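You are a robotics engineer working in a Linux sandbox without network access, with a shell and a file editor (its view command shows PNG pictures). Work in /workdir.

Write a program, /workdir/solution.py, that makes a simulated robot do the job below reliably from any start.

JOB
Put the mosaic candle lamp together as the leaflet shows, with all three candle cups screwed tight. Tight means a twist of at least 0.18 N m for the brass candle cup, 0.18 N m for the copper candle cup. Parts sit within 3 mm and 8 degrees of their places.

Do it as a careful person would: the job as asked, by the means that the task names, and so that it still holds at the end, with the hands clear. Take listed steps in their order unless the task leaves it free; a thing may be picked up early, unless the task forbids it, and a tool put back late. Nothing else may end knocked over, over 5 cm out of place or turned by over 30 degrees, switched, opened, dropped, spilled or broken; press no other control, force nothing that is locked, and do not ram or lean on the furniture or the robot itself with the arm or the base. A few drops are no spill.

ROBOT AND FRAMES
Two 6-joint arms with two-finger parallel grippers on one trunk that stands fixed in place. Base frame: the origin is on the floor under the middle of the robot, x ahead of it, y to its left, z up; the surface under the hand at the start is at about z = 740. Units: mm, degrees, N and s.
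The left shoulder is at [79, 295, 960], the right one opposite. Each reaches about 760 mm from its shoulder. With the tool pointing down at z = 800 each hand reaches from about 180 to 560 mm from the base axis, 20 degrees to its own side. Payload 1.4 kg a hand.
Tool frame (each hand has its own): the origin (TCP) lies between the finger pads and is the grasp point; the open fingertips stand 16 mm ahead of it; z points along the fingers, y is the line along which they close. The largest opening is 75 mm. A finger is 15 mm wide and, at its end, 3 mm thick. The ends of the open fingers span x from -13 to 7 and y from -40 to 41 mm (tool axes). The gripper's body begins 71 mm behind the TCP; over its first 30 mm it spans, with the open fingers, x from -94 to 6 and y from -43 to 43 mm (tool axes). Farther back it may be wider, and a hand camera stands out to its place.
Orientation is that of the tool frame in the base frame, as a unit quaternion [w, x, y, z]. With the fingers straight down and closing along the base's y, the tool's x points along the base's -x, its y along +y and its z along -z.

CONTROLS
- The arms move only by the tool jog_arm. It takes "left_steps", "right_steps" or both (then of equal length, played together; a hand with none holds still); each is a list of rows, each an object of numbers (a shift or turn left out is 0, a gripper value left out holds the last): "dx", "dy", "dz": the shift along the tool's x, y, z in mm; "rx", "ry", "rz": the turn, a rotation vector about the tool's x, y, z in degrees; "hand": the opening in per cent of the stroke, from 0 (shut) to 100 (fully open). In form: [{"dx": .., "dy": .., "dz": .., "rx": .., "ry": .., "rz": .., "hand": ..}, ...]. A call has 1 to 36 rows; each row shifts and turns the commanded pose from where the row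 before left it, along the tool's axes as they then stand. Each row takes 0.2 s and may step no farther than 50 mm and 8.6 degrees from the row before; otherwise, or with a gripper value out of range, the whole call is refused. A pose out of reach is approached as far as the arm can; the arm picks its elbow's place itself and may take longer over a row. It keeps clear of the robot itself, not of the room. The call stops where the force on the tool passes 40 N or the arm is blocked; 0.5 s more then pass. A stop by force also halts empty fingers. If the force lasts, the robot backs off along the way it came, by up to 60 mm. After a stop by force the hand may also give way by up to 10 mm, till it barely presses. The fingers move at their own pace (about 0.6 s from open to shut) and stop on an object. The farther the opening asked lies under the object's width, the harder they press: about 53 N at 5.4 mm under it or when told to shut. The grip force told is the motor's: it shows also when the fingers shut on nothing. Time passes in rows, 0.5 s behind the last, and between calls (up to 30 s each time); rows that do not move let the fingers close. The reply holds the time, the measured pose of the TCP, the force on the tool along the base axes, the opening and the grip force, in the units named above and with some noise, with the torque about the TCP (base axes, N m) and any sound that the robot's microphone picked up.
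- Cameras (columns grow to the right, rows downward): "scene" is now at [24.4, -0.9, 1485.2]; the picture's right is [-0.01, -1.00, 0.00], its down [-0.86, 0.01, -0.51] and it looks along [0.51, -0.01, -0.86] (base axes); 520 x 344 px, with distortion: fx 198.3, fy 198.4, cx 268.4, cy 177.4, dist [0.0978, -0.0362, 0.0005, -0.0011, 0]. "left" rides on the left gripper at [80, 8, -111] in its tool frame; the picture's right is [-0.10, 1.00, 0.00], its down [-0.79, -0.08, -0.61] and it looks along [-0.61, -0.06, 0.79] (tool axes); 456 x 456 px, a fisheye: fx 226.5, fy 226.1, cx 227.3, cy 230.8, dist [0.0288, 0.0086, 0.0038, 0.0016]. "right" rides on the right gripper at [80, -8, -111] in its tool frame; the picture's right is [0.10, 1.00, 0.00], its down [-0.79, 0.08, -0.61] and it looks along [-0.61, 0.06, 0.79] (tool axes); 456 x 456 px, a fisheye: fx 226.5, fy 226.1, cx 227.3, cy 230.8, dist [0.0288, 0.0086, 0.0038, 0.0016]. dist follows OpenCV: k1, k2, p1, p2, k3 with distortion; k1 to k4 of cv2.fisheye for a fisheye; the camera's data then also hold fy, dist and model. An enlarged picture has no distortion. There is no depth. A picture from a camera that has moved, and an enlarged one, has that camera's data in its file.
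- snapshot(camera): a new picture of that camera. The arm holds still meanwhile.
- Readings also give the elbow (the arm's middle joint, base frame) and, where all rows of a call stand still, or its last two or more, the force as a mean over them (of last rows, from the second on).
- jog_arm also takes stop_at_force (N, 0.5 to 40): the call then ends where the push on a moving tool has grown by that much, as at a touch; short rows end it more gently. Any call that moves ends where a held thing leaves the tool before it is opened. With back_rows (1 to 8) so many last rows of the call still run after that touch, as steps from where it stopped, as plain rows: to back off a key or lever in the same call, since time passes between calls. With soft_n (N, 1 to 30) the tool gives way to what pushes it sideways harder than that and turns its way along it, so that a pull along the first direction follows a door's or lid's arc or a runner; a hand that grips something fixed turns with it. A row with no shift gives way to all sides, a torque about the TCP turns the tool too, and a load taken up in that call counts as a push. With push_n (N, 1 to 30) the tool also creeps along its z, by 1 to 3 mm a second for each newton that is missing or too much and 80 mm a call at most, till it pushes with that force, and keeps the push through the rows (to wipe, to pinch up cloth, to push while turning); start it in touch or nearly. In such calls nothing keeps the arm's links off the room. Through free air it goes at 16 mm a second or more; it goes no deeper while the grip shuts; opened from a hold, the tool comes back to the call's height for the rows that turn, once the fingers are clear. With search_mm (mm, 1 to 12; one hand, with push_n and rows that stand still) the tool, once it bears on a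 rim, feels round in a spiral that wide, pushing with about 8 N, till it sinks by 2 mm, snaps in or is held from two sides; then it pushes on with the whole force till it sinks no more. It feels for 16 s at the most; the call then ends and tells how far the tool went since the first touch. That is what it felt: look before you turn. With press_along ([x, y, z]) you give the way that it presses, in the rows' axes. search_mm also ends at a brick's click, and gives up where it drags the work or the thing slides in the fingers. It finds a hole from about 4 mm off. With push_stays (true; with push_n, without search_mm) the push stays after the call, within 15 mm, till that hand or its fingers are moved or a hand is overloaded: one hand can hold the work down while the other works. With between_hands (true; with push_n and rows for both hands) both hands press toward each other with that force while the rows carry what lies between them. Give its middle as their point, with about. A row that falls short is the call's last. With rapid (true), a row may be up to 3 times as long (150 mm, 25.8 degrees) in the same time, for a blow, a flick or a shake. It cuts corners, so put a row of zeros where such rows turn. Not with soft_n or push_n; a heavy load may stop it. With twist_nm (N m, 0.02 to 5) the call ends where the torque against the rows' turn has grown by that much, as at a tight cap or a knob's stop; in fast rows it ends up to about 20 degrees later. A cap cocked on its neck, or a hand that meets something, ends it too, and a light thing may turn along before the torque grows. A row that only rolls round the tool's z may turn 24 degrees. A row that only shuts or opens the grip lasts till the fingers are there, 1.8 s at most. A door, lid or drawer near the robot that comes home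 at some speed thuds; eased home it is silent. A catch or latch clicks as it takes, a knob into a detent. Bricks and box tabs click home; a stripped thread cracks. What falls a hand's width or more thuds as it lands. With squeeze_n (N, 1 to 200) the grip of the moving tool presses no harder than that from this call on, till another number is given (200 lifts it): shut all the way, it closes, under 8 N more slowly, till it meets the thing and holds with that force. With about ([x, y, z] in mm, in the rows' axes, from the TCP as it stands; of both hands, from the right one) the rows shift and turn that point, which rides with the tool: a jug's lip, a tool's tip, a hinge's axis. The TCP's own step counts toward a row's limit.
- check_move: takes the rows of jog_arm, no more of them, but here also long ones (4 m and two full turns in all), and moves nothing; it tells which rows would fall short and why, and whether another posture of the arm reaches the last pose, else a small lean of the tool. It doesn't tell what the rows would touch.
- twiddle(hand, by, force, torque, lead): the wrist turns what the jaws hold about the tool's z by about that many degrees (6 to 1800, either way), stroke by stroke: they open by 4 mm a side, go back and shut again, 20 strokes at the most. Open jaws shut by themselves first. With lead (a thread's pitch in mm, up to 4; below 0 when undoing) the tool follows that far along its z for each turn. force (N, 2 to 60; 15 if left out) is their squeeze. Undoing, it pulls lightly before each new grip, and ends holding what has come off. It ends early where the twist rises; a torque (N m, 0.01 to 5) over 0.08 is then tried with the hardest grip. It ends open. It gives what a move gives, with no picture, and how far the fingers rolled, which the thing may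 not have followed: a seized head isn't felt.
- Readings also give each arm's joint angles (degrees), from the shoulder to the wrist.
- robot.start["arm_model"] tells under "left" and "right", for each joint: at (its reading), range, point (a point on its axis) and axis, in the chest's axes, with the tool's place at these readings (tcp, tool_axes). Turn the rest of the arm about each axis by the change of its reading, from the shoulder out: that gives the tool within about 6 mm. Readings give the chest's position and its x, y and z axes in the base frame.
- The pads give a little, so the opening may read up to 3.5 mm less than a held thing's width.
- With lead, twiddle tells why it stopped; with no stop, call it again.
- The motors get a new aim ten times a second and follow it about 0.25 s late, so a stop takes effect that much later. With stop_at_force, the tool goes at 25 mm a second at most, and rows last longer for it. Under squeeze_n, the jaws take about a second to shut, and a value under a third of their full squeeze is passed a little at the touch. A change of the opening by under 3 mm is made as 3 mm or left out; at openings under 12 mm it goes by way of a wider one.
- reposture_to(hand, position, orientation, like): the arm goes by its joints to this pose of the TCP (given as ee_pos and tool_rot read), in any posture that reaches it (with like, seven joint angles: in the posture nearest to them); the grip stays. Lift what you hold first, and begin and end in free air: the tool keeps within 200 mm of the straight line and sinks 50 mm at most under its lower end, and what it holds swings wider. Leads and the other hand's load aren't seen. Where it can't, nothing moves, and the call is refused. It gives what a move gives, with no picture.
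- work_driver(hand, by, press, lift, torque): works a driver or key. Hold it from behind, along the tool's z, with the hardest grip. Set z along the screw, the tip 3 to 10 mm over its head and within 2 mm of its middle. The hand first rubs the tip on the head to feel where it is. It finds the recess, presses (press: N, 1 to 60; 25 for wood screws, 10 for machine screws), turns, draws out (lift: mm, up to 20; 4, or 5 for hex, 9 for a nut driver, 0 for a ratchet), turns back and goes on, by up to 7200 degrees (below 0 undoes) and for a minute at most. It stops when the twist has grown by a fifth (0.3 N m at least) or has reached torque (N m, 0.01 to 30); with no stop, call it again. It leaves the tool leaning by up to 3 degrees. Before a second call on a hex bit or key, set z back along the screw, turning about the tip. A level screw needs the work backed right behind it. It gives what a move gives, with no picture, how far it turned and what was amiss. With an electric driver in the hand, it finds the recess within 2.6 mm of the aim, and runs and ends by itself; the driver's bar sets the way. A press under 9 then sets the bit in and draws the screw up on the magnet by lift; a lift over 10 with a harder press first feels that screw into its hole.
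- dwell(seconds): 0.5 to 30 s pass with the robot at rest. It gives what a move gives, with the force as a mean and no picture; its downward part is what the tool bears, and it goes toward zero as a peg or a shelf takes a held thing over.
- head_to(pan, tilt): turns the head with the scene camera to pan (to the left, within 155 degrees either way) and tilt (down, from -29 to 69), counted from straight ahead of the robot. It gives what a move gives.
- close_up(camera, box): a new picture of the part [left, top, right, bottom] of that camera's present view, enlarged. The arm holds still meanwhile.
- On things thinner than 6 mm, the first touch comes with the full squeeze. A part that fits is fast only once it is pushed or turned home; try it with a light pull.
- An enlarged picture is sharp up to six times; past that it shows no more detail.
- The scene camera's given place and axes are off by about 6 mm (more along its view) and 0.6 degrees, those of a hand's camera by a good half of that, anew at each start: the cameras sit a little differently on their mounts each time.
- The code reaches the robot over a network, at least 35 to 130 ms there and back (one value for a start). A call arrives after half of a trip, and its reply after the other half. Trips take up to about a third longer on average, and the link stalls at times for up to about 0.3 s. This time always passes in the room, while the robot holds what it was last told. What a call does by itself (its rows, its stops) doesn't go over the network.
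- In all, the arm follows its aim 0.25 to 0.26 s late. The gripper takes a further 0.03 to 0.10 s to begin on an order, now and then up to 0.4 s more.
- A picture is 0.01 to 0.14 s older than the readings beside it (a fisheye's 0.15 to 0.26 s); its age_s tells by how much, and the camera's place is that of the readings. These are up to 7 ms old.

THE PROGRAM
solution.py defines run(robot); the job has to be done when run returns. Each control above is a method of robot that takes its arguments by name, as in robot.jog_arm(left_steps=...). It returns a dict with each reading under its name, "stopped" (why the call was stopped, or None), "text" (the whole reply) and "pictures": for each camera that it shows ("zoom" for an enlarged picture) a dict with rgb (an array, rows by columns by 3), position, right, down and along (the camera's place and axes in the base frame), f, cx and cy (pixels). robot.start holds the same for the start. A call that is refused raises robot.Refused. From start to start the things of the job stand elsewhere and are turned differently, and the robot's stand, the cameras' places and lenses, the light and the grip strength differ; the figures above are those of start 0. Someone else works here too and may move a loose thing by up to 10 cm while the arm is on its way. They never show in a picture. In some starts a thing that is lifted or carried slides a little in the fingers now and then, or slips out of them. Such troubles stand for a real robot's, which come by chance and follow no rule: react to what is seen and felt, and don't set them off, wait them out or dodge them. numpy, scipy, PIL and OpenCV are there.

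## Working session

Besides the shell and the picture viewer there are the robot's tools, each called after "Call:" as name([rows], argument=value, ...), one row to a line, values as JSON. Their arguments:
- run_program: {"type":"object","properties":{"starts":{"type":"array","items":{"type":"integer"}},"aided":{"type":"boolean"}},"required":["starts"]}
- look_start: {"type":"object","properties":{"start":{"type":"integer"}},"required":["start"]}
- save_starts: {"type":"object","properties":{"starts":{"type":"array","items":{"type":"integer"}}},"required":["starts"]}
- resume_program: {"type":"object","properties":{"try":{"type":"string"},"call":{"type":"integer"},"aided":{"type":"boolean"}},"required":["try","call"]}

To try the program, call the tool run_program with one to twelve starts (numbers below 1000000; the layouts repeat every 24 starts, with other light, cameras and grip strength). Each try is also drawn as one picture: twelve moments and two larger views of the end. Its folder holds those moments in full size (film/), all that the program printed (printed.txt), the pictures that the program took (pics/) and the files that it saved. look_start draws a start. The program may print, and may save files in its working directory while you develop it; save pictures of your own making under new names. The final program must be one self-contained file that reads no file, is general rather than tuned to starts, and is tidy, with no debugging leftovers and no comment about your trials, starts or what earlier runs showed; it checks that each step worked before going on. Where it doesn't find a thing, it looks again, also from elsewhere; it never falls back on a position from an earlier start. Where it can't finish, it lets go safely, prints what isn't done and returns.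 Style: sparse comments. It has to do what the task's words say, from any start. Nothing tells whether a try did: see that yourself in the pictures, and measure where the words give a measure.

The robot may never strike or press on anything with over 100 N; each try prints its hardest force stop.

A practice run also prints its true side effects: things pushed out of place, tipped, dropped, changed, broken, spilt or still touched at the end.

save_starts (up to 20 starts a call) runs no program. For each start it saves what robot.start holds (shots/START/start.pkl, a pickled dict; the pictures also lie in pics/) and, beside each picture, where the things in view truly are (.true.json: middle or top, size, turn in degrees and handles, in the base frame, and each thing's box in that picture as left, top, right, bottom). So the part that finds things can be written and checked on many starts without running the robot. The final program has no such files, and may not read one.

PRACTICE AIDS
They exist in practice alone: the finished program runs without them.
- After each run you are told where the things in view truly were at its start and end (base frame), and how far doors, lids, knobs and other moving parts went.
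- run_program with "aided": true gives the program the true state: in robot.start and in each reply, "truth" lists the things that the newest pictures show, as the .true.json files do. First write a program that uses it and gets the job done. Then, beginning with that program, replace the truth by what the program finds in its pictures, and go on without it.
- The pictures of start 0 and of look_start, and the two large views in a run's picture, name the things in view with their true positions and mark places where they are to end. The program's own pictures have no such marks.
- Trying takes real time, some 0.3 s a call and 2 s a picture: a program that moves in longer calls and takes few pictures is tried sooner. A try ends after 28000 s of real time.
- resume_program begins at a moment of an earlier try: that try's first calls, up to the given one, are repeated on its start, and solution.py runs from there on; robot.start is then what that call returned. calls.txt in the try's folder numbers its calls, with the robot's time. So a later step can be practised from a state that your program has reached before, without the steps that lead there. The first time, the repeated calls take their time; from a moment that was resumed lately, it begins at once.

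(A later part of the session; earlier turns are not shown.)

```bash
cd /workdir && cat src/30_vision.py src/40_belief.py src/62_scan.py
```

```text
# ---------------------------------------------------------------- fitting shapes to pictures

COLOUR_AXES = np.array([[1, 0, -1], [-.65, 1.3, -.65], [.2, .2, .2]], np.float32).T
FINGER = np.array([(x, y, z) for x, z, thick in ((7, 16, 3), (-6, 16, 3), (7, -8, 7), (7, -70, 27), (-94, -70, 27), (-94, -58, 9))
                   for y in (0, thick)], float)
HOUSING = np.array([(x, y, z) for x, z in ((-94, -200), (-94, -58), (-30, -58), (7, -66), (7, -200)) for y in (-60, 60)], float)


def sample(image, U):
    U = U.astype(np.float32)
    return cv2.remap(image, U[..., 0], U[..., 1], cv2.INTER_LINEAR, borderMode=cv2.BORDER_REPLICATE)


def hull_planes(corners, margin):
    planes = ConvexHull(corners).equations
    return planes[:, :3], planes[:, 3] - margin


class View:
    """A picture with its camera; screens are convex bodies (the own gripper) that hide what lies behind."""

    def __init__(self, picture, frame=HERE, screens=()):
        self.picture, self.rgb, self.screens = picture, picture["rgb"], screens
        u, _, v = np.linalg.svd(np.c_[picture["right"], picture["down"], picture["along"]])
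        self.T = frame @ pose(picture["position"], u @ v)
        self.f, self.middle = picture["f"], np.array([picture["cx"], picture["cy"]])
        self.size = np.array(self.rgb.shape[1::-1])
        self.layers = {}

    @property
    def eye(self):
        return self.T[:3, 3]

    def layer(self, blur):
        if blur not in self.layers:
            self.layers[blur] = cv2.GaussianBlur(self.rgb.astype(np.float32), (0, 0), blur) @ COLOUR_AXES
        return self.layers[blur]

    def project(self, X):
        v = (X - self.eye) @ self.T[:3, :3]
        model, k = self.picture.get("model"), self.picture.get("dist")
        if model == "fisheye":
            a = np.arctan2(norm(v[..., :2], axis=-1), v[..., 2])[..., None]
            flat = unit(v[..., :2]) * a * np.polyval([*k[::-1], 1], a * a)
        else:
            flat = v[..., :2] / np.maximum(v[..., 2:], 1)
            if model == "radial":
                flat = flat * np.polyval([k[1], k[0], 1], np.minimum((flat ** 2).sum(-1, keepdims=True), 2.6))
        return flat * [self.f, self.picture.get("fy", self.f)] + self.middle

    def shows(self, X, border=4):
        U = self.project(X)
        seen = ((U > border) & (U < self.size - border)).all(-1)
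        if self.picture.get("model") == "fisheye":
            seen &= norm(U - self.middle, axis=-1) < 215
        for normals, offsets in self.screens:
            here, there = X @ normals.T + offsets, normals @ self.eye + offsets
            t = here / (here - there + 1e-12)
            enter = np.where(there < here, t, 0).max(1).clip(0)
            leave = np.where(there > here, t, 1).min(1).clip(max=1)
            seen &= enter >= leave
        return seen

    def probe(self, U, across, reach):
        """Distance to the likeliest edge along each normal, and how clear that edge is."""
        pace = max(1, round(reach / 8))
        k = np.arange(-np.ceil(reach / pace) - 2, np.ceil(reach / pace) + 3) * pace
        line = U[:, None] + across[:, None] * k[:, None]
        along = across[:, None, ::-1] * [1, -1] * pace
        colour = sum(sample(self.layer(.8 * pace), line + along * w) for w in (-1.5, 0, 1.5)) / 3
        light = colour[..., 2].mean(1, keepdims=True) / .6 + 25
        slope, k = norm(colour[:, 2:] - colour[:, :-2], axis=2) / light, k[1:-1]
        peak = (slope[:, 1:-1] >= slope[:, 2:]) & (slope[:, 1:-1] > slope[:, :-2])
        score = np.minimum(slope[:, 1:-1], .3) * peak * np.exp(-1.4 * (k[1:-1] / reach) ** 2)
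        i, j = np.arange(len(U)), score.argmax(1) + 1
        a, b, c = slope[i, j - 1], slope[i, j], slope[i, j + 1]
        offset = k[j] + pace * np.clip(.5 * (a - c) / np.minimum(a - 2 * b + c, -1e-9), -.5, .5)
        return offset, np.clip((b - .02) / .07, 0, 1) * (score.max(1) > 0)

    def slide(self, U, across, reach):
        """Shift of the whole outline, in pixels, that lays it best on the picture's edges."""
        pace = max(1, round(reach / 24))
        F = self.layer(.9 * pace)
        F = F / (cv2.blur(F[..., 2], (6 * pace + 1,) * 2)[..., None] / .6 + 25) * pace / 4
        pick = np.linspace(0, len(U) - 1, min(len(U), 200)).astype(int)
        k = np.arange(-(reach // pace), reach // pace + 1) * pace
        shifts = np.stack(np.meshgrid(k, k), -1).reshape(-1, 2)
        gx, gy = (sample(cv2.Sobel(F, -1, *d), U[pick, None] + shifts) for d in ((1, 0), (0, 1)))
        mx, my = across[pick, 0, None, None], across[pick, 1, None, None]
        score = np.clip(norm(gx * mx + gy * my, axis=2) - norm(gx * my - gy * mx, axis=2), 0, .15).mean(0)
        return shifts[(score * (1 - .15 * (norm(shifts, axis=1) / max(reach, 1)) ** 2)).argmax()]


def solids(kind, T):
    return [(shape, T @ offset) for shape, offset in SHAPES[kind]]


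def outline(view, bodies, others=(), border=4):
    """Edge points and tangents of the bodies that the view should show."""
    out = [np.zeros((0, 6))]
    for shape, T in bodies:
        eye = apply(inv(T), view.eye)
        middle = (shape.low + shape.high) / 2
        span = norm(shape.high - shape.low) / 2 * view.f / max(norm(eye - middle), 30)
        if (np.abs(view.project(apply(T, middle)) - view.size / 2) < view.size / 2 + 2 * span - min(border, 0)).all():
            E = shape.edges(eye, max(.7, 4.5 * norm(eye - middle) / view.f))
            out.append(np.c_[apply(T, E[:, :3]), E[:, 3:] @ T[:3, :3].T])
    E = np.vstack(out)
    E = E[view.shows(E[:, :3], border)]
    for shape, T in [*bodies, *others]:
        back = inv(T)
        E = E[~hides(shape, apply(back, E[:, :3]), apply(back, view.eye))]
    return E


def imaged(view, E):
    U = view.project(E[:, :3])
    return U, unit((view.project(E[:, :3] + .1 * E[:, 3:]) - U)[:, ::-1] * [1, -1])


class Fit:
    """Rigid motion M that lays the bodies on the pictures' edges. The prior is the covariance of
    that motion about the pivot; search is how far off, in mm, the bodies may appear."""

    def __init__(self, views, bodies, pivot, prior, search=0, fixed=(), moving=(), start=HERE):
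        self.M, self.pivot, self.match, self.count = start, np.asarray(pivot, float), 0.0, 0
        self.views, self.bodies, self.fixed, self.moving = views, bodies, fixed, moving
        self.prior = np.linalg.inv(prior if np.ndim(prior) == 2 else np.diag(np.square(prior, dtype=float)))
        self.info = np.zeros((6, 6))
        if search:
            self.jump(views[0], search)
        for stage in ((9, 6), (5, 4), (3, 3)):
            edges = [self.edges(view) for view in views]
            self.count = sum(map(len, edges))
            if self.count < 12:
                return
            for reach in stage:
                self.step(edges, reach)

    def edges(self, view, border=4):
        moved = [[(shape, self.M @ T) for shape, T in group] for group in (self.bodies, self.moving)]
        E, back = outline(view, moved[0], [*moved[1], *self.fixed], border), inv(self.M)
        return np.c_[apply(back, E[:, :3]), E[:, 3:] @ back[:3, :3].T]

    def moved(self, E):
        return np.c_[apply(self.M, E[:, :3]), E[:, 3:] @ self.M[:3, :3].T]

    def jump(self, view, search):
        E = self.moved(self.edges(view, -20))
        if len(E) >= 12:
            scale = np.mean((E[:, :3] - view.eye) @ view.T[:3, 2]) / view.f
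            self.M = pose(view.T[:3, :2] @ view.slide(*imaged(view, E), search / scale) * scale) @ self.M

    def step(self, edges, reach):
        centre, rows = apply(self.M, self.pivot), []
        for view, E in zip(self.views, edges):
            if len(E):
                E = self.moved(E)
                U, across = imaged(view, E)
                J = np.stack([((view.project(E[:, :3] + .01 * a) - U) * across).sum(1) * 100 for a in np.eye(3)], 1)
                rows.append(np.c_[J, np.cross(E[:, :3] - centre, J), np.c_[view.probe(U, across, reach)]])
        rows = np.vstack(rows)
        J, offset, clear = rows[:, :6], rows[:, 6], rows[:, 7]
        x, done = np.zeros(6), twist(self.M, self.pivot)
        for width in (1, .6, .4, .4, .4):
            w = clear / (1 + ((offset - J @ x) / (reach * width)) ** 2) ** 2 * (1.5 / reach) ** 2
            self.info = J.T @ (J * w[:, None])
            x = np.linalg.solve(self.info + self.prior, J.T @ (w * offset) - self.prior @ done)
        self.M = nudge(x, centre) @ self.M
        self.match = float((clear * (np.abs(offset - J @ x) < 1.3)).mean())

    @property
    def cov(self):
        return np.linalg.inv(self.info + self.prior)


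def gripper_screens(tool, gap):
    fingers = [(FINGER + [0, gap / 2, 0]) * [1, s, 1] for s in (1, -1)]
    return [hull_planes(apply(tool, corners), 1.2) for corners in (*fingers, HOUSING)]


# ---------------------------------------------------------------- what is known of arms, cameras and things

# Per arm: joint offsets, sag of the two wrist joints, the arm's mount, the hand camera's mount.
ARM_GUESS = np.r_[np.zeros(6), rad([.45, .5]), 0, 0, 0, 0, rad(-1), 0, np.zeros(6)]
ARM_DOUBT = np.r_[rad([.7, 1, 1.3, 2.5, 2, 2, .3, .3]), 15, 10, 6, rad([.4, .4, .5]), 2.5, 2.5, 3.5, rad([.3, .3, .3])]
SCENE_DOUBT = np.r_[5, 5, 9, rad([.5, .5, .5])]
LENS = np.array([80.4, 7.9, -110.9])


def droop(side, q, x):
    """True less read joint angles."""
    F = frames(side, q)
    weight = apply(F[6], [[-35, 0, -115]])[..., 0, :]
    load = [np.cross(weight - F[j][..., :3, 3], -EZ)[..., None, :] @ axis[..., None] / 100
            for j, axis in ((3, F[3][..., :3, 1]), (4, side * F[4][..., :3, 2]))]
    return x[:6] + (load[0] * x[6] * np.eye(6)[3] + load[1] * x[7] * np.eye(6)[4])[..., 0, :]


def true_tool(side, q, x):
    return nudge(x[8:14], shoulder(side)) @ frames(side, q + droop(side, q, x))[6]


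class Belief:
    """Kalman filter over the errors of arms and cameras and the places (x, y, turn) of things."""

    def __init__(self):
        self.x, self.P = np.zeros(0), np.zeros((0, 0))

    def add(self, guess, doubt):
        first = len(self.x)
        self.x, self.P = np.r_[self.x, guess], np.pad(self.P, (0, len(guess)))
        slot = np.arange(first, len(self.x))
        self.reset(slot, guess, doubt)
        return slot

    def reset(self, slot, guess, doubt):
        self.x[slot], self.P[slot], self.P[:, slot] = guess, 0, 0
        self.P[slot, slot] = np.square(doubt)

    def slopes(self, slot, model, pivot):
        """How the twist of a modelled pose about the pivot depends on the state."""
        H, x = np.zeros((6, len(self.x))), self.x[slot]
        back = inv(model(x))
        H[:, slot] = np.transpose([twist(model(x + d) @ back, pivot) for d in np.eye(len(x)) * 1e-5]) * 1e5
        return H

    def learn(self, H, spread, found, left):
        """Takes in a twist that was expected within spread and is now known within left."""
        gain = self.P @ H.T @ np.linalg.inv(spread)
        self.x = self.x + gain @ found
        self.P = self.P - gain @ (spread - left) @ gain.T
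        self.P = (self.P + self.P.T) / 2


# ---------------------------------------------------------------- finding things on the table

CHART_TOP, CHART_SIZE = np.array([950.0, 760]), np.array([800, 1520])


def disc(r):
    return cv2.getStructuringElement(cv2.MORPH_ELLIPSE, (2 * r + 1,) * 2)


def morph(mask, how, kernel):
    return cv2.morphologyEx(mask.astype(np.uint8), how, kernel) > 0


def on_table(rows, columns):
    return np.stack(np.broadcast_arrays(CHART_TOP[0] - rows, CHART_TOP[1] - columns, TABLE), -1)


class Chart(View):
    """Views from one place, redrawn as if the camera looked straight down, at a pixel a millimetre."""

    def __init__(self, views):
        first, eye = views[0], views[0].eye
        coarse = on_table(*np.indices(CHART_SIZE // 4) * 4 + 1.5)
        steep = norm(coarse[..., :2] - eye[:2], axis=-1) < 1.5 * (eye[2] - TABLE)
        rgb, self.valid = np.zeros((*CHART_SIZE, 3), np.uint8), np.zeros(CHART_SIZE, bool)
        for view in views:
            seen = steep.copy()
            seen[steep] = view.shows(coarse[steep], 3)
            seen = cv2.resize(seen.astype(np.float32), None, fx=4, fy=4) > .8
            rgb[seen] = sample(view.rgb, cv2.resize(view.project(coarse), None, fx=4, fy=4))[seen]
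            self.valid |= seen
        cy, cx = CHART_TOP - eye[:2]
        super().__init__(dict(rgb=rgb, position=eye, right=-EY, down=-EX, along=-EZ, f=eye[2] - TABLE, cx=cx, cy=cy), screens=first.screens)
        mount = inv(first.T) @ self.T
        self.slot, self.model = first.slot, lambda x: first.model(x) @ mount
        self.read_colours()

    def read_colours(self):
        """Tint is redness, greenness and brightness against the bare table near by."""
        logs = np.log(cv2.GaussianBlur(self.rgb.astype(np.float32), (0, 0), .8) + 6)
        tint = logs @ np.array([[1, 0, -1], [-.5, 1, -.5], [.33, .33, .33]], np.float32).T
        inner = np.s_[150:720:3, 230:1290:3]
        if self.valid[inner].any():
            tint -= np.median(tint[inner][self.valid[inner]], axis=0)
        bare = (self.valid & (np.abs(tint) < [.2, .08, .6]).all(-1))[::4, ::4, None].astype(np.float32)
        ground = cv2.GaussianBlur(np.dstack([tint[::4, ::4] * bare, bare]), (0, 0), 10)
        self.tint = tint - cv2.resize(ground[..., :3] / (ground[..., 3:] + .01), None, fx=4, fy=4)
        a, b, light = self.tint.transpose(2, 0, 1)
        dark = 1 - light.clip(max=0)
        solid = (a / .2 / dark) ** 2 + (b / .09 / dark) ** 2 + (light.clip(0) / .35) ** 2 > 1
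        solid = morph(morph(solid & self.valid, cv2.MORPH_CLOSE, disc(2)), cv2.MORPH_OPEN, disc(2))
        _, labels, stats, _ = cv2.connectedComponentsWithStats((~solid).astype(np.uint8))
        self.solid = solid | (stats[:, cv2.CC_STAT_AREA] < 1500)[labels]

    def draw(self, bodies, mask=None, corner=(0, 0)):
        """Adds what the bodies cover to the mask."""
        mask = np.zeros(CHART_SIZE, np.uint8) if mask is None else mask
        for shape, T in bodies:
            for piece in shape.pieces:
                X = apply(T, piece)
                X[:, 2] = X[:, 2].clip(max=self.eye[2] - 15)
                cv2.fillConvexPoly(mask, cv2.convexHull(np.round((self.project(X) - corner) * 8).astype(np.int32)), 1, shift=3)
        return mask

    def table_top(self):
        _, labels, stats, _ = cv2.connectedComponentsWithStats(morph(self.valid & ~self.solid, cv2.MORPH_OPEN, disc(20)).astype(np.uint8))
        bare = labels == 1 + stats[1:, cv2.CC_STAT_AREA].argmax()
        top = cv2.fillConvexPoly(np.zeros(CHART_SIZE, np.uint8), cv2.convexHull(cv2.findNonZero(bare.astype(np.uint8))), 1)
        return morph(top, cv2.MORPH_ERODE, disc(6))

    def leaflet(self, top):
        """The pose of the leaflet, if it is seen: the middle of its front edge, with x pointing behind it."""
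        paper = self.solid & top & (np.abs(self.tint[..., :2] - [.3, .02]) < [.3, .09]).all(-1) & (self.tint[..., 2] > 0)
        paper = morph(morph(paper, cv2.MORPH_CLOSE, disc(12)), cv2.MORPH_OPEN, np.ones((35, 35), np.uint8))
        outlines = cv2.findContours(paper.astype(np.uint8), cv2.RETR_EXTERNAL, cv2.CHAIN_APPROX_NONE)[0]
        if not outlines:
            return []
        X = on_table(*max(outlines, key=cv2.contourArea)[:, 0, ::-1].T)
        depths = [(apply(spin(2, -a), X)[:, 0], a) for a in rad(np.arange(-20, 20.1, .5))]
        turn = spin(2, max(depths, key=lambda each: (each[0] < each[0].min() + 6).sum())[1])
        X = apply(inv(turn), X)
        y = X[X[:, 0] < X[:, 0].min() + 100, 1]
        return [turn @ pose([X[:, 0].min(), y.min() + 210 if y.mean() > 0 else y.max() - 210, TABLE])]


# Redness and greenness of the paints.
TINTS = {"brass": (1.1, .21), "copper": (1.1, -.05), "white": (.33, .02), "painted": (-.22, .15), "blue": (.1, -.02), "red": (.85, -.14)}
# Angles at which a part can rest, the usual one first.
PITCHES = {"foot": (0,), "bar": (0,), "bell": (0, 114, 180), "ball": (0, 90, 180), "column": (0, 90), "pan": (0, 180),
           "cup": (88, 0, 180), "candle": (0, 90), "shade": (0, 90, 180)}


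@functools.cache
def resting(kind, pitch):
    T = spin(1, rad(pitch)) @ up(-HEIGHT[kind] / 2)
    return up(-min(apply(T @ offset, piece)[:, 2].min() for shape, offset in SHAPES[kind] for piece in shape.pieces)) @ T


def placements(chart, evidence, blob, kind, colour):
    """Ways in which a part could account for a blob, with their scores."""
    rows, columns = blob
    spot, out = on_table(rows.mean(), columns.mean()), []
    for rank, pitch in enumerate(PITCHES[kind]):
        seat = resting(kind, pitch)
        scale = 1 - (apply(seat, [0, 0, min(HEIGHT[kind] / 2, 12 if kind == "foot" else 99)])[2]) / chart.f
        start = pose([*(chart.eye + (spot - chart.eye) * scale)[:2], TABLE])
        for yaw in range(0, 180, 5 if kind == "bar" else 15 if pitch % 180 else 180):
            T = start @ spin(2, rad(yaw)) @ seat
            bodies = solids(kind, T)[:1 if kind == "foot" else None]
            U = chart.project(np.vstack([apply(P, box_corners(shape.low, shape.high)) for shape, P in bodies]).clip(max=chart.eye + [1e4, 1e4, -15]))
            corner, size = U.min(0).astype(int) - 8, np.ptp(U, axis=0).astype(int) + 16
            if size.max() > 400:
                break
            shape = chart.draw(bodies, np.zeros(size[::-1], np.uint8), corner)
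            if not len(rows) / (30 if len(rows) > 6000 else 8) < shape.sum() < 2.2 * len(rows):
                break
            ring = cv2.dilate(shape, disc(7)) - cv2.dilate(shape, disc(3))
            rx, ry = np.ptp(columns) // 2, np.ptp(rows) // 2
            window = np.ix_(np.arange(corner[1] - ry, corner[1] + size[1] + ry).clip(0, CHART_SIZE[0] - 1),
                            np.arange(corner[0] - rx, corner[0] + size[0] + rx).clip(0, CHART_SIZE[1] - 1))
            e, solid = evidence[window], (evidence[window] > 0).astype(np.float32)
            total = lambda image, mask: cv2.matchTemplate(image, mask.astype(np.float32), cv2.TM_CCORR)
            a, b = (total(chart.tint[..., k][window] * solid, shape) / (total(solid, shape) + 1) - TINTS[colour][k] for k in (0, 1))
            score = total(e, shape) / shape.sum() - total(solid, ring) / ring.sum() - (np.hypot(a / .3, b / .08) - 1).clip(0) / 2
            i, j = np.unravel_index(score.argmax(), score.shape)
            if score[i, j] < -.1 and kind != "bar":
                break
            out.append((score[i, j] - .2 * (rank > 0), pose([(ry - i) * scale, (rx - j) * scale, 0]) @ T @ inv(seat), seat))
    return sorted(out, key=lambda each: -each[0])


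def find(chart, region, wanted, known):
    """Looks for the wanted parts (kind, colour) in the region; known bodies are passed over."""
    wanted, known, found, rated = list(wanted), list(known), [], {}
    while wanted:
        open_ = region & chart.valid & ~morph(chart.draw(known), cv2.MORPH_DILATE, disc(3))
        evidence = np.where(chart.solid, 1, -1).astype(np.float32) * open_
        count, labels, stats, _ = cv2.connectedComponentsWithStats(morph(evidence > 0, cv2.MORPH_OPEN, disc(3)).astype(np.uint8))
        guesses = []
        for k in np.flatnonzero((stats[:, cv2.CC_STAT_AREA] > 200) & (stats[:, cv2.CC_STAT_AREA] < 60000)):
            key = tuple(stats[k])
            if key not in rated:
                blob = np.nonzero(labels == k)
                rated[key] = [guess for part in set(wanted) for guess in confirmed(chart, placements(chart, evidence, blob, *part), part, known)]
            guesses += [guess for guess in rated[key] if guess[1] in wanted]
        score, part, base, seat = max(guesses, key=lambda guess: guess[0], default=(0,) * 4)
        if score < .9:
            break
        wanted.remove(part)
        found.append((part, base, seat, score))
        known += solids(part[0], base @ seat)
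    return found


def confirmed(chart, guesses, part, known):
    """Scores the best placements by their edges too."""
    for score, base, seat in guesses[:2]:
        if score > .3:
            for turn in (0, np.pi) if abs(seat[2, 2]) < .9 else (0,):
                T = base @ spin(2, turn)
                fit = Fit([chart], solids(part[0], T @ seat), T[:3, 3], (2, 2, .01, 1e-4, 1e-4, .1), fixed=known)
                yield score + fit.match, part, fit.M @ T, seat


PARTS = [("foot", "brass"), ("bell", "brass"), ("ball", "painted"), ("bar", "brass"), ("column", "brass"), *[("pan", "brass")] * 3,
         *[("cup", "brass")] * 2, ("cup", "copper"), *[("candle", "white")] * 3, *[("shade", "blue")] * 2, ("shade", "red")]
```

```bash
cd /workdir && cat dev/plansim.py dev/bg_plansim.sh dev/ed.py build.sh && cat dev/trace_.py
```

```text
"""Runs the job's logic without a robot, with noise, moved things and slips."""
import sys;sys.path.insert(0,'/workdir/dev')
from lib import *
import lib,time,traceback

def tl(T): return '%d/%d'%(deg(heading(-T[:3,0])),-deg(np.arcsin(T[2,0])))
def drop(thing,xy,rng,pitch=None):
    if pitch is None: seat=thing.seat
    else: seat=resting(thing.kind,pitch)
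    thing.put(pose([*xy,TABLE])@spin(2,rng.uniform(-3.14,3.14) if pitch is not None else heading(thing.T[:3,0 if not thing.lying else 2])+rng.normal()*.15),seat)
class Sim(Job):
    def free_place(s,thing,centre,reach,pitch=None,margin=12):
        old=(s.rig.belief.x[thing.slot].copy(),thing.seat)
        for _ in range(60):
            a=s.rng.uniform(0,6.28);xy=centre+s.rng.uniform(*reach)*np.array([np.cos(a),np.sin(a)])
            drop(thing,xy,s.rng,pitch)
            far=min(norm(xy-shoulder(k)[:2]) for k in(1,-1))
            if clearance(carried(SKIN[thing.kind],thing.T[None]),s.rows([thing]))[0]>margin and 235<xy[0] and far<max(s.farthest,min(norm(centre-shoulder(k)[:2]) for k in(1,-1))) and abs(xy[1])<560: return True
        s.rig.belief.x[thing.slot],thing.seat=old
    def travel(s,arm,T,opening=None):
        q,room=arm.solve(T)
        if room<-3: raise Trouble('cannot reach')
        s.route(arm,q,max(arm.gap,opening or 0));arm.read=arm.aim=frames(arm.side,q)[6]
        if opening: s.gap(arm,opening)
    def gap(s,arm,g): s.rig.reply[arm.name+'_finger_gap']=g
    def at(s,arm,T): arm.read=arm.aim=arm.reading_at(T)
    def survey(s): s.stale=False;[s.park(a) for a in s.rig.arms]
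    def square_rod(s): pass
    def back_off(s,arm): pass
    def in_hand(s,arm): return True
    def take(s,t,m):
        t.grips_tried[m.arm.name,m.grip.key]+=1;s.use(m.arm);s.travel(m.arm,up(lifts_for(t.kind)[-1])@t.T@m.hold,m.grip.opening);s.moves+=1
        if s.moves>70: raise SystemError('too many moves')
        if s.moves==s.disturb_at and t is not s.foot and t.carrier is None:
            s.free_place(t,t.T[:2,3].copy(),(50,100));s.stale=True;raise Trouble('moved %s>%s'%(t,t.middle[:2].round()))
        s.log.append(f"{t.kind}@%d,%d{'!' if m.final else '~' if m.place.ndim>2 else ''}:{m.arm.name[0]} {tl(t.T@m.hold)}>{tl(m.place if m.place.ndim==2 else m.place[-1])}"%tuple(t.middle[:2])+('' if m.final else '@%d,%d'%tuple(m.goal[:2,3]))+' w%d %.0f'%(m.grip.width,m.cost))
        s.worst=max(s.worst,m.cost)
    def pick(s,t,m):
        s.take(t,m);a=m.arm
        if s.rng.random()<s.slip:
            P=PITCHES[t.kind];s.free_place(t,t.middle[:2],(0,40),P[0] if s.rng.random()<.4 else P[s.rng.integers(len(P))],2);s.stale=True
            raise Trouble('slipped %s>%s %d'%(t,t.middle[:2].round(),lean(t.T)))
        t.carrier,t.seat,a.load,a.picked_at,a.fumbles=a,inv(t.T@m.hold)@t.T,t,t.T@m.hold,0;s.gap(a,m.grip.width-3)
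    def set_down(s,t,m):
        a=m.arm;s.travel(a,up(100)@s.placing(t,m,m.goal));seat=resting(t.kind,min(PITCHES[t.kind],key=lambda p:abs(p-lean(m.goal))))
        t.put(pose(t.middle+s.rng.normal(size=3)*(8 if t.lying else 2))@spin(2,heading(t.T[:3,0 if m.goal[2,2]>.9 else 2])),seat);a.load=None
    def unload(s,arm):
        t=arm.load;arm.fumbles+=1;m=arm.fumbles<3 and s.carry(t)
        if m: return s.set_down(t,m)
        T=arm.picked_at@t.seat;s.log.append('PUTBACK');t.put(pose([*T[:2,3],TABLE]),inv(pose([*T[:2,3],TABLE]))@T);arm.load=None
    def slide(s,t,m):
        s.take(t,m);s.at(m.arm,up(lifts_for(t.kind)[-1])@m.place[-1]);t.put(pose(s.rng.normal(size=3)*10)@m.goal@spin(2,s.rng.normal()*(.2 if t is s.foot else .08)),doubt=1)
    def present(s,t,m,side,z,top): s.travel(m.arm,up(top-z+22)@s.placing(t,m,s.anchor(side).T@s.seat_for(side,z)))
    def line_up(s,t,m,side,z,top): return righted(m.place,t,s.anchor(side).T@s.seat_for(side,z))
    def thread_on(s,*a): return True
    set_on_stud=thread_on
    def let_go(s,arm): arm.load=None
    def confirm(s,t,side,z,arm=None): s.enrol(t,side,z,t.T)
    def screw(s,cup,side,z):
        arm,first,last=s.widest_stroke(cup);s.use(arm);s.travel(arm,pose(cup.T[:3,3]+63*EZ)@aimed(rad(first),0),42);s.log.append('screw %d'%(first-last));s.slack_cup,s.done=None,s.done+1
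        s.stroke=min(s.stroke,first-last)
def sim(layout,seed,verbose=False):
    f=sorted(f for f in glob.glob('/workdir/runs/*_start*/state_00u0.pkl') if int(f.split('_start')[1].split('/')[0])%24==layout)[-1]
    job,_=pickle.load(open(f,'rb'))
    if 'leaflets' not in job.__dict__: job.leaflets=[T@pose([s.low[0],s.low[1]+210,0]) for s,T in job.walls]
    job.__class__=Sim;job.rng=rng=np.random.default_rng(seed*100+layout)
    for a in job.rig.arms:
        if 'read' not in a.__dict__: a.read=a.reported
    job.rig.reply=dict(job.rig.reply);job.log=[];job.moves=0;job.worst=0;job.stroke=999;job.disturb_at=rng.integers(1,26);job.slip=.1*(seed%2)
    job.farthest=max(min(norm(t.middle[:2]-shoulder(k)[:2]) for k in(1,-1)) for t in job.things)
    job.rig.belief.x[job.foot.slot[2]]=rng.uniform(0,1.57)
    for t in job.loose(): job.rig.belief.x[t.slot[:2]]+=rng.normal(size=2)*2
    ti=Trouble.__init__;Trouble.__init__=lambda s,*a:(ti(s,*a),job.log.append('T:'+a[0]))[0];t0=time.time();res='ok'
    if job.missing: res='missing'
    else:
      try: job.assemble()
      except Trouble as e: res='FAIL %s'%e
      except Exception as e: res='CRASH '+traceback.format_exc()[-400:]
    Trouble.__init__=ti
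    T=collections.Counter(l for l in job.log if l[:2] in('T:','PU'))
    print(layout,seed,res,'done',job.done,'moves',job.moves,'worst %.0f'%job.worst,'stroke %d'%job.stroke,'%.0fs'%(time.time()-t0),' | '.join(job.log) if verbose else dict(T),flush=True)
    return job
if __name__=='__main__':
    for seed in eval(sys.argv[2]):
        for layout in eval(sys.argv[1]): sim(layout,seed,len(sys.argv)>3)
#!/bin/bash
# bg_plansim.sh LAYOUTS SEEDS TAG
d=/tmp/ps/$3; mkdir -p $d; cat /workdir/src/*.py > $d/all_src.py; cp /workdir/dev/lib.py $d/; sed "s#/workdir/dev#$d#" /workdir/dev/plansim.py > $d/plansim.py
cd $d; OMP_NUM_THREADS=1 OPENBLAS_NUM_THREADS=1 nohup nice -n 15 python3 plansim.py "$1" "$2" > out.txt 2>&1 &
def sub(f,a,b):
    import glob
    f=glob.glob('/workdir/src/%s*'%f)[0];s=open(f).read();assert s.count(a)==1,(f,a,s.count(a));open(f,'w').write(s.replace(a,b))
def between_(f,a,b,new):
    import glob
    f=glob.glob('/workdir/src/%s*'%f)[0];s=open(f).read();i=s.index(a);j=s.index(b,i);open(f,'w').write(s[:i]+new+s[j:])
#!/bin/bash
# build.sh final | dev | resume STATE.pkl
cd /workdir
if [ "$1" = final ]; then cat src/*.py > solution.py; python3 -m py_compile solution.py; wc solution.py; exit; fi
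d=/workdir/snap/$(date +%m%d_%H%M%S); mkdir -p $d; cat src/*.py > $d/all_src.py; cp dev/lib.py dev/exp.py dev/trace_.py $d/
if [ "$1" = dev ]; then B="tap,_=begin(robot);job=Job(Rig(tap))"; else B="tap,job=begin(robot,'$(realpath $2)')"; fi
cat > solution.py <<EOF
import sys
sys.path.insert(0,'$d')
from trace_ import *
def run(robot):
    $B
    ${3:-pass}
    finish(tap,job)
EOF
python3 -c "import solution" && echo built $d
from exp import *
import lib
def wrap_method(cls,name,after):
    f=getattr(cls,name)
    def g(self,*a,**k):
        r=f(self,*a,**k);after(self,r,*a,**k);return r
    setattr(cls,name,g)
STATE=dict(n=0,tap=None,pics=True)
def calls(): return len(STATE['tap'].log)-1+STATE.get('base',0)
_init=Fit.__init__
def fit_init(self,views,bodies,pivot,prior,search=0,fixed=(),moving=(),start=HERE):
    _init(self,views,bodies,pivot,prior,search,fixed,moving,start)
    if isinstance(views[0],Chart): return
    fr=sys._getframe(1)
    while fr.f_code.co_name in('__init__','<listcomp>'): fr=fr.f_back
    who=fr.f_code.co_name;th=fr.f_locals.get('thing','')
    STATE['n']+=1;tag='%04d_%d_%s'%(calls(),STATE['n'],who)
    say('  fit',tag,th,'m%.2f'%self.match,'n',self.count,'s%.0f'%search,tw(twist(self.M,self.pivot)))
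    if STATE['pics'] and who!='square_rod':
        os.makedirs('fits',exist_ok=True)
        im=draw(views[0],moved(self.M,bodies),list(fixed)+moved(self.M,moving),sc=1.5);cv2.imwrite('fits/'+tag+'.jpg',im[...,::-1],[1,80])
Fit.__init__=fit_init
_lower=Arm.lower
def lower(self,goal,*a,**k):
    rec=[];sh=self.shift
    def shift(A,B,**o):
        z=self.tool[2,3];r=sh(A,B,**o);rec.append('%.1f/%.1f'%((A-B)[2,3],z-self.tool[2,3]));return r
    self.shift=shift
    try: r=_lower(self,goal,*a,**k)
    finally: del self.shift
    say('  lower',calls(),' '.join(rec),'left %.1f'%r,'miss',tw(twist(self.tool@inv(goal),goal[:3,3])),'F',self.reading('wrist_force'));return r
Arm.lower=lower
def tl(T): return '%d/%d'%(deg(heading(-T[:3,0])),-deg(np.arcsin(T[2,0])))
def truth_of(thing):
    tr=[t for t in STATE['tap'].truth or [] if kind_of(t['name'])==thing.kind]
    if not tr: return None
    t=min(tr,key=lambda t:norm(np.array(t['centre'])-thing.middle));return np.round(np.array(t['centre'])-thing.middle,1),t['yaw'],t['tilt']
def before(cls,name,fn):
    f=getattr(cls,name)
    def g(self,*a,**k):
        fn(self,*a,**k);return f(self,*a,**k)
    setattr(cls,name,g)
before(Hands,'take',lambda s,t,m:say('TAKE',calls(),t,t.middle.round(),m.arm.name,tl(t.T@m.hold),'>',tl(m.place if m.place.ndim==2 else m.place[-1]),m.goal[:3,3].round(),'w',m.grip.width,'cost %.0f'%m.cost))
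wrap_method(Hands,'take',lambda s,r,t,m:say('  took','gap',m.arm.gap,'truth',truth_of(t)))
wrap_method(Hands,'set_down',lambda s,r,t,m:say('  set',t,'truth',truth_of(t)))
wrap_method(Bench,'in_hand',lambda s,r,a:say('  seat',r,'gap',a.gap,'mid',apply(a.load.seat,[0,0,HEIGHT[a.load.kind]/2]),'lean %.1f'%lean(a.load.T)))
wrap_method(Bench,'survey',lambda s,r:say('SURVEY',calls(),len(s.things),'missing',[str(t) for t in s.missing]))
_ti=Trouble.__init__
Trouble.__init__=lambda s,*a:(_ti(s,*a),say('TROUBLE',calls(),*a))[0]
def checkpoint(job,name):
    rig=job.rig;tap=rig.robot;rig.robot=None;pickle.dump((job,calls()),open(f'state_{name}.pkl','wb'));rig.robot=tap;say('CHECKPOINT',name,'call',calls())
def begin(robot,path=None,pics=True):
    tap=STATE['tap']=Tap(robot);STATE['pics']=pics
    if path is None: return tap,None
    job,STATE['base']=pickle.load(open(path,'rb'));job.rig.robot=tap;job.__dict__.setdefault('stale',False);[a.__dict__.setdefault('way_out',(0,75)) for a in job.rig.arms];return tap,job
def _seek(s,r,a): say('  seek',calls(),[l for l in s.rig.reply['text'].split('\n') if 'first touch' in l or 'felt' in l],'gap',a.gap)
wrap_method(Job,'seek',_seek)
wrap_method(Bench,'square_rod',lambda s,r:say('  square',deg(heading(s.foot.T[:3,0])),truth_of(s.foot)))
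def lamp_truth(job):
    tr=STATE['tap'].truth or [];f=[t for t in tr if 'foot' in t['name']]
    if f: say('  LAMP',f[0]['centre'],f[0]['yaw'],f[0]['tilt'],[(kind_of(t['name']),*np.round(np.array(t['centre'])-[*f[0]['centre'][:2],740],1).tolist(),t['tilt']) for t in tr if t['centre'][2]>775 and norm(np.array(t['centre'][:2])-f[0]['centre'][:2])<115 and t is not f[0]])
def _slide(s,t,m): STATE['mark']=len(STATE['tap'].log)
def _slid(s,r,t,m):
    h=m.arm.name;L=[r for n,a,r in STATE['tap'].log[STATE['mark']:] if n=='jog_arm' and r[h+'_grip_force']>5]
    if L:
        T0=tool_of(L[0],h);say('  slid',' | '.join('z%.0f t%.0f F%.0f,%.0f'%((tool_of(r,h)-T0)[2,3],lean(tool_of(r,h)@inv(T0)),np.hypot(*r[h+'_wrist_force'][:2]),r[h+'_wrist_force'][2]) for r in L[::2]),'goal',m.goal[:2,3],deg(heading(m.goal[:3,0])),'is',t.T[:2,3],truth_of(t))
before(Hands,'slide',_slide);wrap_method(Hands,'slide',_slid)
def _insp(s,r,arm,t,side,z): say('  inspect',calls(),t,None if r[0] is None else (r[1][:3,3].round(1),round(float(lean(r[1])),1)))
wrap_method(Job,'inspect',_insp)
def _tight(s,r,arm,T):
    L=STATE['tap'].log[-(int(r[1]-8)//5+2):];say('  tighten',r,[x[2][arm.name+'_ft_torque'][2] for x in L],apply(inv(arm.tool),T[:3,3]).round(1))
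wrap_method(Job,'tighten',_tight)
def _roll(s,r,T,by,*a,**k):
    if by>60: say('  stroke',by,'Mz',s.reading('ft_torque')[2],apply(inv(s.tool),T[:3,3]).round(1),'gap',s.gap,s.reading('grip_force'))
wrap_method(Arm,'roll',_roll)
_adv=Job.advance
def advance(job):
    import traceback
    try: _adv(job)
    except Trouble: raise
    except Exception: say('CRASH',traceback.format_exc());raise
    lamp_truth(job);name='%02d%s'%(job.done,'u%d'%len(job.uncalibrated) if not job.foot.fitted else 's' if job.slack_cup else '')
    say('TIME',job.rig.reply['time']);checkpoint(job,name)
Job.advance=advance
def finish(tap,job):
    try: job.assemble();say('DONE')
    except Trouble as t: say('GAVE UP',t)
    finally:
        try: job.withdraw();lamp_truth(job)
        finally: tap.save()
```

```bash
cd /workdir && ls runs | tail -30; ls runs/031_start23 runs/030_start23; cat runs/031_start23/notes.txt | head -60
```

```text
027_start8
028_start0
028_start1
028_start10
028_start11
028_start12
028_start13
028_start6
028_start9
029_start14
029_start15
029_start16
029_start17
029_start18
029_start19
029_start27
029_start34
030_start20
030_start21
030_start22
030_start23
030_start42
030_start58
031_start20
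031_start21
031_start22
031_start23
031_start42
031_start5
031_start8
runs/030_start23:
calls.txt
film
film.png
pics
printed.txt
solution.py

runs/031_start23:
calls.txt
film
film.png
fits
log.pkl
notes.txt
pics
printed.txt
solution.py
state_00u0.pkl
state_00u1.pkl
state_00u2.pkl
SURVEY 22 16 missing ['white candle']
  LAMP [487.0, -252.0, 826.0] -130.0 0 []
TIME 60.7
CHECKPOINT 00u2 call 22
  fit 0025_1_learn  m0.80 n 104 s7 [ 0.34 -2.44 -2.49 -0.08 -0.07 -0.05]
  fit 0026_2_<genexpr> brass pan m0.87 n 187 s32 [ 3.86  9.53 -1.28  2.11 -0.78  0.04]
  fit 0027_3_<genexpr> brass pan m0.78 n 175 s27 [-4.85 -4.7   2.71 -0.51 -0.39 -1.41]
  fit 0029_4_<genexpr> brass pan m0.91 n 175 s12 [-0.28 -2.67  1.12 -0.25  0.32  0.05]
  fit 0031_5_<genexpr> brass pan m0.81 n 186 s21 [ 0.85 -2.28  2.24  0.32 -0.26 -0.08]
  fit 0032_6_<genexpr> painted ball m0.92 n 249 s10 [-1.89  1.33 -0.79  0.15 -0.06 -0.18]
  fit 0033_7_<genexpr> brass pan m0.71 n 70 s11 [ 0.99 -1.65  0.59  0.03 -0.05 -0.15]
  fit 0035_8_<genexpr> brass pan m0.78 n 310 s10 [-1.49 -3.31  1.03 -0.55  0.13  0.01]
  LAMP [487.0, -252.0, 826.0] -130.0 0 []
TIME 87.5
CHECKPOINT 00u1 call 35
  fit 0038_9_learn  m0.82 n 104 s7 [ 2.59  2.43 -4.22  0.22 -0.21 -0.02]
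  fit 0039_10_<genexpr> painted ball m0.92 n 352 s22 [-2.39  1.19 -4.39  0.78  3.54  0.54]
  fit 0040_11_<genexpr> brass bell m0.88 n 201 s15 [-1.98  3.76  1.1  -0.49 -0.32 -1.55]
  fit 0041_12_<genexpr> brass pan m0.80 n 261 s12 [-1.23  1.72  1.02  0.25 -0.44  0.42]
  fit 0043_13_<genexpr> painted ball m0.86 n 506 s10 [ 1.5   3.07 -0.38  0.55  0.02 -0.04]
  fit 0045_14_<genexpr> brass bell m0.98 n 365 s11 [-1.61 -3.64  3.35 -0.71  0.12 -0.12]
  fit 0046_15_<genexpr> painted ball m0.91 n 440 s7 [-1.14 -0.43 -0.85 -0.12  0.43 -0.03]
  fit 0048_16_<genexpr> brass pan m0.75 n 215 s10 [ 0.74 -2.43  0.97 -0.24 -0.04 -0.12]
  fit 0049_17_<genexpr> brass pan m0.62 n 127 s10 [ 0.28  0.77  0.74  0.1  -0.05  0.01]
  fit 0051_18_<genexpr> brass bell m0.95 n 340 s8 [ 0.28  0.53  0.84  0.42 -0.02 -0.  ]
  fit 0052_19_<genexpr> painted ball m0.85 n 439 s7 [ 0.17  1.18 -0.83 -0.08 -0.02 -0.01]
  fit 0053_20_<genexpr> brass pan m0.70 n 130 s7 [-1.71  2.2  -0.68  0.08 -0.02  0.1 ]
  fit 0055_21_<genexpr> brass pan m0.82 n 272 s7 [-2.89 -1.97  0.36 -0.25 -0.33 -0.11]
  LAMP [487.0, -252.0, 826.0] -130.0 0 []
TIME 127.5
CHECKPOINT 00u0 call 55
CHECKPOINT 00u0 call 55
TIMES total 132 cpu 20 {'jog_arm': (21, 68), 'head_to': (1, 1), 'dwell': (1, 1), 'snapshot': (5, 7), 'close_up': (27, 23)}
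```

View /workdir/runs/031_start23/film.png

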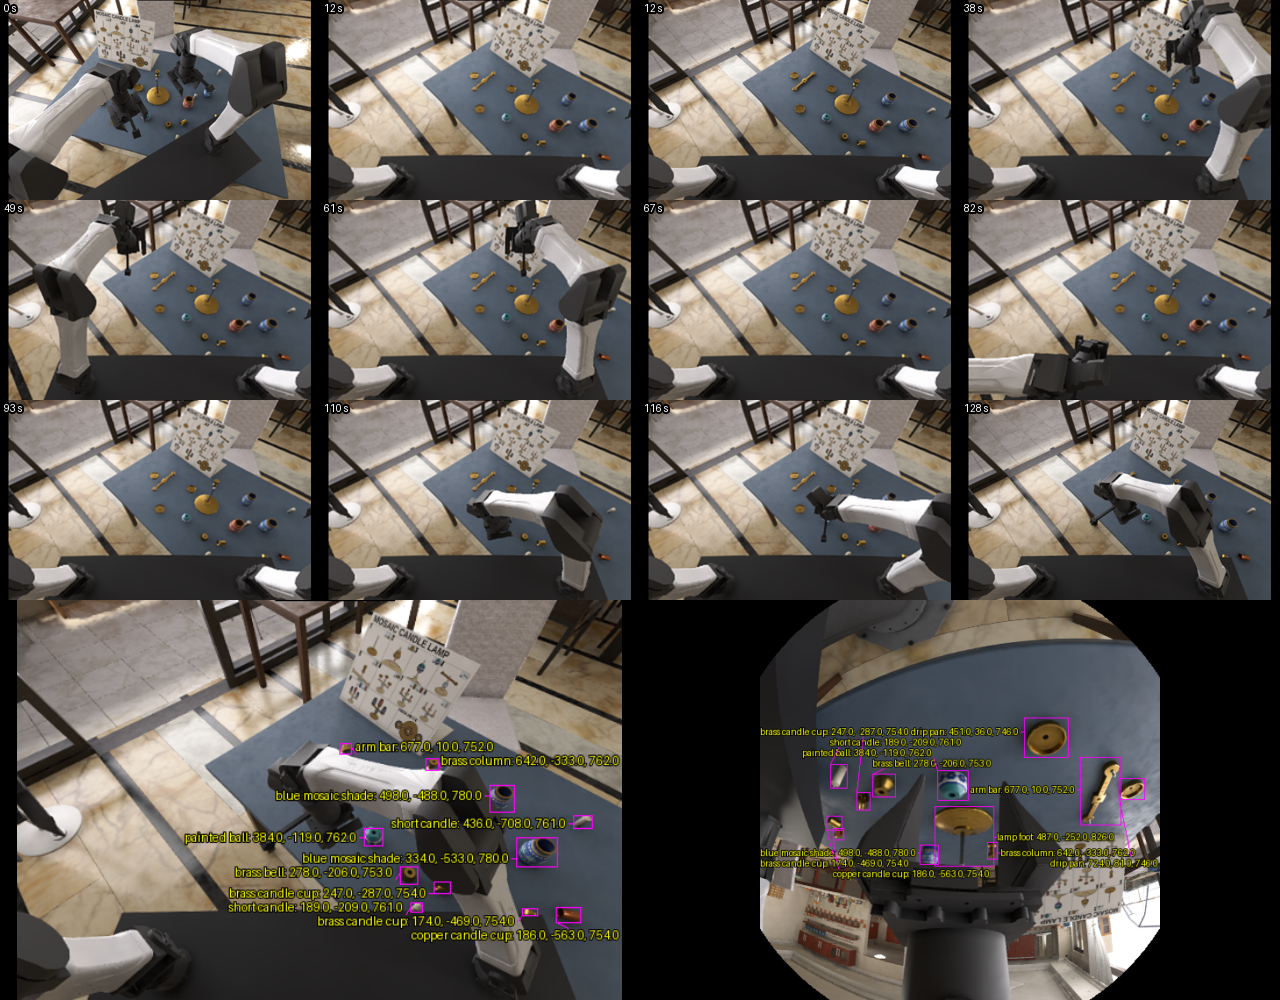

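```bash
cd /workdir && for s in 20 21 22 23 42 5 8; do echo $s; grep SURVEY runs/031_start$s/notes.txt; done; ls shots 2>/dev/null | tr '\n' ' '; cat dev/lib.py | head -80
```

```text
20
SURVEY 11 17 missing []
21
SURVEY 11 17 missing []
22
SURVEY 11 17 missing []
SURVEY 63 17 missing []
23
SURVEY 22 16 missing ['white candle']
42
SURVEY 11 17 missing []
5
SURVEY 11 17 missing []
8
SURVEY 11 17 missing []
SURVEY 63 17 missing []
0 1 10 11 12 13 14 15 16 17 18 19 2 3 4 5 6 7 8 9 import glob,pickle,os,sys
_file=os.path.join(os.path.dirname(os.path.abspath(__file__)),'all_src.py')
if os.path.exists(_file): _src=open(_file).read()
else:
    _src=''.join(open(f).read() for f in sorted(glob.glob('/workdir/src/*.py')));_file='/tmp/all_src.py';open(_file,'w').write(_src)
exec(compile(_src,_file,'exec'))
np.set_printoptions(precision=2,suppress=True,linewidth=170)
def kind_of(n): return [k for k in ('pan','ball','bell','column','cup','candle','shade','foot','bar') if k in n and 'leaflet' not in n].__add__([None])[0]
def tool_of(r,h):
    w,x,y,z=r[h+'_tool_rot'];return pose(r[h+'_ee_pos'],Rotation.from_quat([x,y,z,w]).as_matrix())
def true_pose(t):
    k=kind_of(t['name']);T=pose([*t['centre'][:2],740.])@spin(2,rad(t['yaw']))
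    return T
def draw(v,bodies,others=(),sc=2,im=None,col=(255,0,255)):
    if im is None: im=cv2.resize(v.rgb,None,fx=sc,fy=sc,interpolation=cv2.INTER_CUBIC)
    E=outline(v,bodies,others)
    for u in v.project(E[:,:3]): cv2.circle(im,tuple(np.round(((u+.5)*sc-.5)*16).astype(int)),16,col,-1,cv2.LINE_AA,4)
    return im
def moved(M,B): return [(s,M@T) for s,T in B]
def crop(im,u,n=640):
    x=int(np.clip(u[0]-n/2,0,max(0,im.shape[1]-n)));y=int(np.clip(u[1]-n/2,0,max(0,im.shape[0]-n)));return im[y:y+n,x:x+n]
def save(ims,f='/tmp/a.png',cols=3):
    h=max(i.shape[0] for i in ims);w=max(i.shape[1] for i in ims);W=np.zeros((h*((len(ims)+cols-1)//cols),w*min(cols,len(ims)),3),np.uint8)
    for k,i in enumerate(ims): W[k//cols*h:k//cols*h+i.shape[0],k%cols*w:k%cols*w+i.shape[1]]=i
    cv2.imwrite(f,W[...,::-1])
def load(run): return pickle.load(open(glob.glob(f'/workdir/runs/{run}*/log.pkl')[0],'rb'))
```

```bash
cd /workdir && cat dev/replay.py dev/smoke.py dev/exp.py; ls runs/031_start23/pics | head -30
```

```text
"""Replays a run offline with the run's own snapshot of the source."""
import sys,re,glob,os,pickle
RUN=glob.glob('/workdir/runs/%s*'%sys.argv[1])[0]
SNAP=re.search(r"insert\(0,'(.*)'\)",open(RUN+'/solution.py').read())[1]
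sys.path.insert(0,SNAP)
from lib import *
import lib
class End(BaseException): pass
class Player:
    class Refused(Exception): pass
    def __init__(s,at=0,stop=10**9):
        s.log=pickle.load(open(RUN+'/log.pkl','rb'));s.i=at;s.stop=stop;s.start=s.log[0][2]
        files=sorted((f for f in glob.glob(RUN+'/pics/*.png') if not os.path.basename(f).startswith('000')),key=lambda f:int(os.path.basename(f).split('_')[0]))
        idx=[i for i,x in enumerate(s.log) if i and x[2].get('pictures')];assert len(idx)==len(files),(len(idx),len(files));s.file=dict(zip(idx,files))
    def reply(s,i):
        r=dict(s.log[i][2]);r['pictures']={c:{**v,'rgb':cv2.imread(s.file[i])[...,::-1].copy()} for c,v in r.get('pictures',{}).items()};return r
    def __getattr__(s,n):
        def f(**k):
            s.i+=1
            if s.i>=min(len(s.log),s.stop): raise End
            assert s.log[s.i][0]==n,(s.i,n,s.log[s.i][0])
            return s.reply(s.i)
        return f
def job_at(state=None,stop=10**9):
    if state is None: p=Player(0,stop);return p,Job(Rig(p))
    job,at=pickle.load(open(RUN+'/state_%s.pkl'%state,'rb'));p=job.rig.robot=Player(at,stop);return p,job
def play(job):
    try: job.assemble()
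    except (End,Trouble) as e: print('end',job.rig.robot.i,repr(e))
def tw(v): return np.r_[v[:3],deg(v[3:])].round(2)
"""Replays a run with the CURRENT source, as far as the calls agree in kind."""
import sys,re,glob,os,pickle
sys.path.insert(0,'/workdir/dev')
from lib import *
RUN=glob.glob('/workdir/runs/%s*'%sys.argv[1])[0]
src=open('/workdir/dev/replay.py').read()
exec(src[src.index('class End'):])
p,job=job_at(None,int(sys.argv[2]))
try: play(job)
except AssertionError as e: print('diverged',e,job.done)
from lib import *
import json,time
class Tap:
    def __init__(s,robot): s.robot=robot;s.times=[];s.t0=time.time();s.start=robot.start;s.Refused=robot.Refused;s.log=[('start',{},robot.start)];s.truth=robot.start.get('truth')
    def __getattr__(s,n):
        def f(**k):
            t0=time.time();r=getattr(s.robot,n)(**k);s.times.append((n,time.time()-t0));s.log.append((n,k,{**r,'pictures':{c:{a:b for a,b in v.items() if a!='rgb'} for c,v in r.get('pictures',{}).items()}}));s.truth=r.get('truth') or s.truth
            if r.get('stopped'): say('   STOP',len(s.log)-1,n,r['stopped'])
            return r
        return f
    def save(s): say('TIMES total %.0f cpu %.0f'%(time.time()-s.t0,time.process_time()),{n:(sum(m==n for m,t in s.times),round(sum(t for m,t in s.times if m==n))) for n in dict(s.times)});pickle.dump(s.log,open('log.pkl','wb'))
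def say(*a):
    with open('notes.txt','a') as f: print(*a,file=f)
def things_from_truth(rig,truth):
    out=[]
    for t in truth:
        k=kind_of(t['name']);seat=HERE;x=[*t['centre'][:2],rad(t['yaw'])]
        if k=='cup': seat=up(13.5)@spin(1,rad(88))@up(-17)
        th=Thing(rig.belief,k,t['name'].split()[0],x,seat,(.6,.6,.02));out.append(th)
    return out
def tw(v): return np.r_[v[:3],deg(v[3:])].round(2)
def show(name,views,bodies,M=HERE,others=()):
    save([draw(v,moved(M,bodies),others,sc=1.5) for v in views],name+'.png')
def freeze(rig,th,name='state'):
    tap=rig.robot;rig.robot=None;pickle.dump((rig,th),open(name+'.pkl','wb'));rig.robot=tap;say('FROZEN',name,'at call',len(tap.log)-1)
def thaw(tap,path):
    rig,th=pickle.load(open(path,'rb'));rig.robot=tap;return rig,th
class X:
    def __init__(s,rig,th): s.rig,s.th,s.b,s.tap=rig,th,rig.belief,rig.robot
    def near(s,kind,p=(0,0)): return min([t for t in s.th if t.kind==kind],key=lambda t:norm(t.T[:2,3]-p))
    def look(s,arm,t,name,search=0,bodies=None,pts=None,pivot=None,learn=True):
        v=arm.close_up(t.corners(search+4) if pts is None else pts);B=bodies or t.bodies
        oth=[x for o in s.th if o is not t and (bodies is None or o.carrier is not t) for x in o.bodies]
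        f=sight(s.b,[v],t,B,t.middle if pivot is None else pivot,oth,search);show(name,[v],B,f.M,oth)
        say('look',name,'%.2f'%f.match,tw(f.lesson[2]),'sd',tw(np.sqrt(np.diag(f.cov))))
        if f.match>.4 and learn: s.b.learn(*f.lesson)
        return f
    def held(s,arm,t,name,sd=(2,2,2,.03,.03,.03)):
        v=arm.close_up(t.corners(5));f=Fit([v],t.bodies,t.middle,sd,4);show(name,[v],t.bodies,f.M);say('held',name,'%.2f'%f.match,tw(twist(f.M,t.middle)))
        if f.match>.4: t.seat=inv(arm.tool)@f.M@t.T
    def go(s,arm,T):
        q,room=arm.solve(T);assert room>1,(room,deg(q));arm.sweep([q])
    def truth(s,k): return [(t['centre'],t['yaw'],t['tilt']) for t in s.tap.truth if k in t['name']]
    def state(s,arm,T,tag=''): say(tag,'miss',tw(twist(arm.tool@inv(T),T[:3,3])),'F',arm.reading('wrist_force'),arm.reading('ft_torque'),'gap',arm.gap)
000_left.json
000_left.png
000_right.json
000_right.png
000_scene.json
000_scene.png
007_scene.json
007_scene.png
008_zoom.json
008_zoom.png
009_zoom.json
009_zoom.png
010_zoom.json
010_zoom.png
011_zoom.json
011_zoom.png
012_zoom.json
012_zoom.png
013_zoom.json
013_zoom.png
016_left.json
016_left.png
020_right.json
020_right.png
025_left.json
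025_left.png
030_right.json
030_right.png
035_zoom.json
035_zoom.png
```

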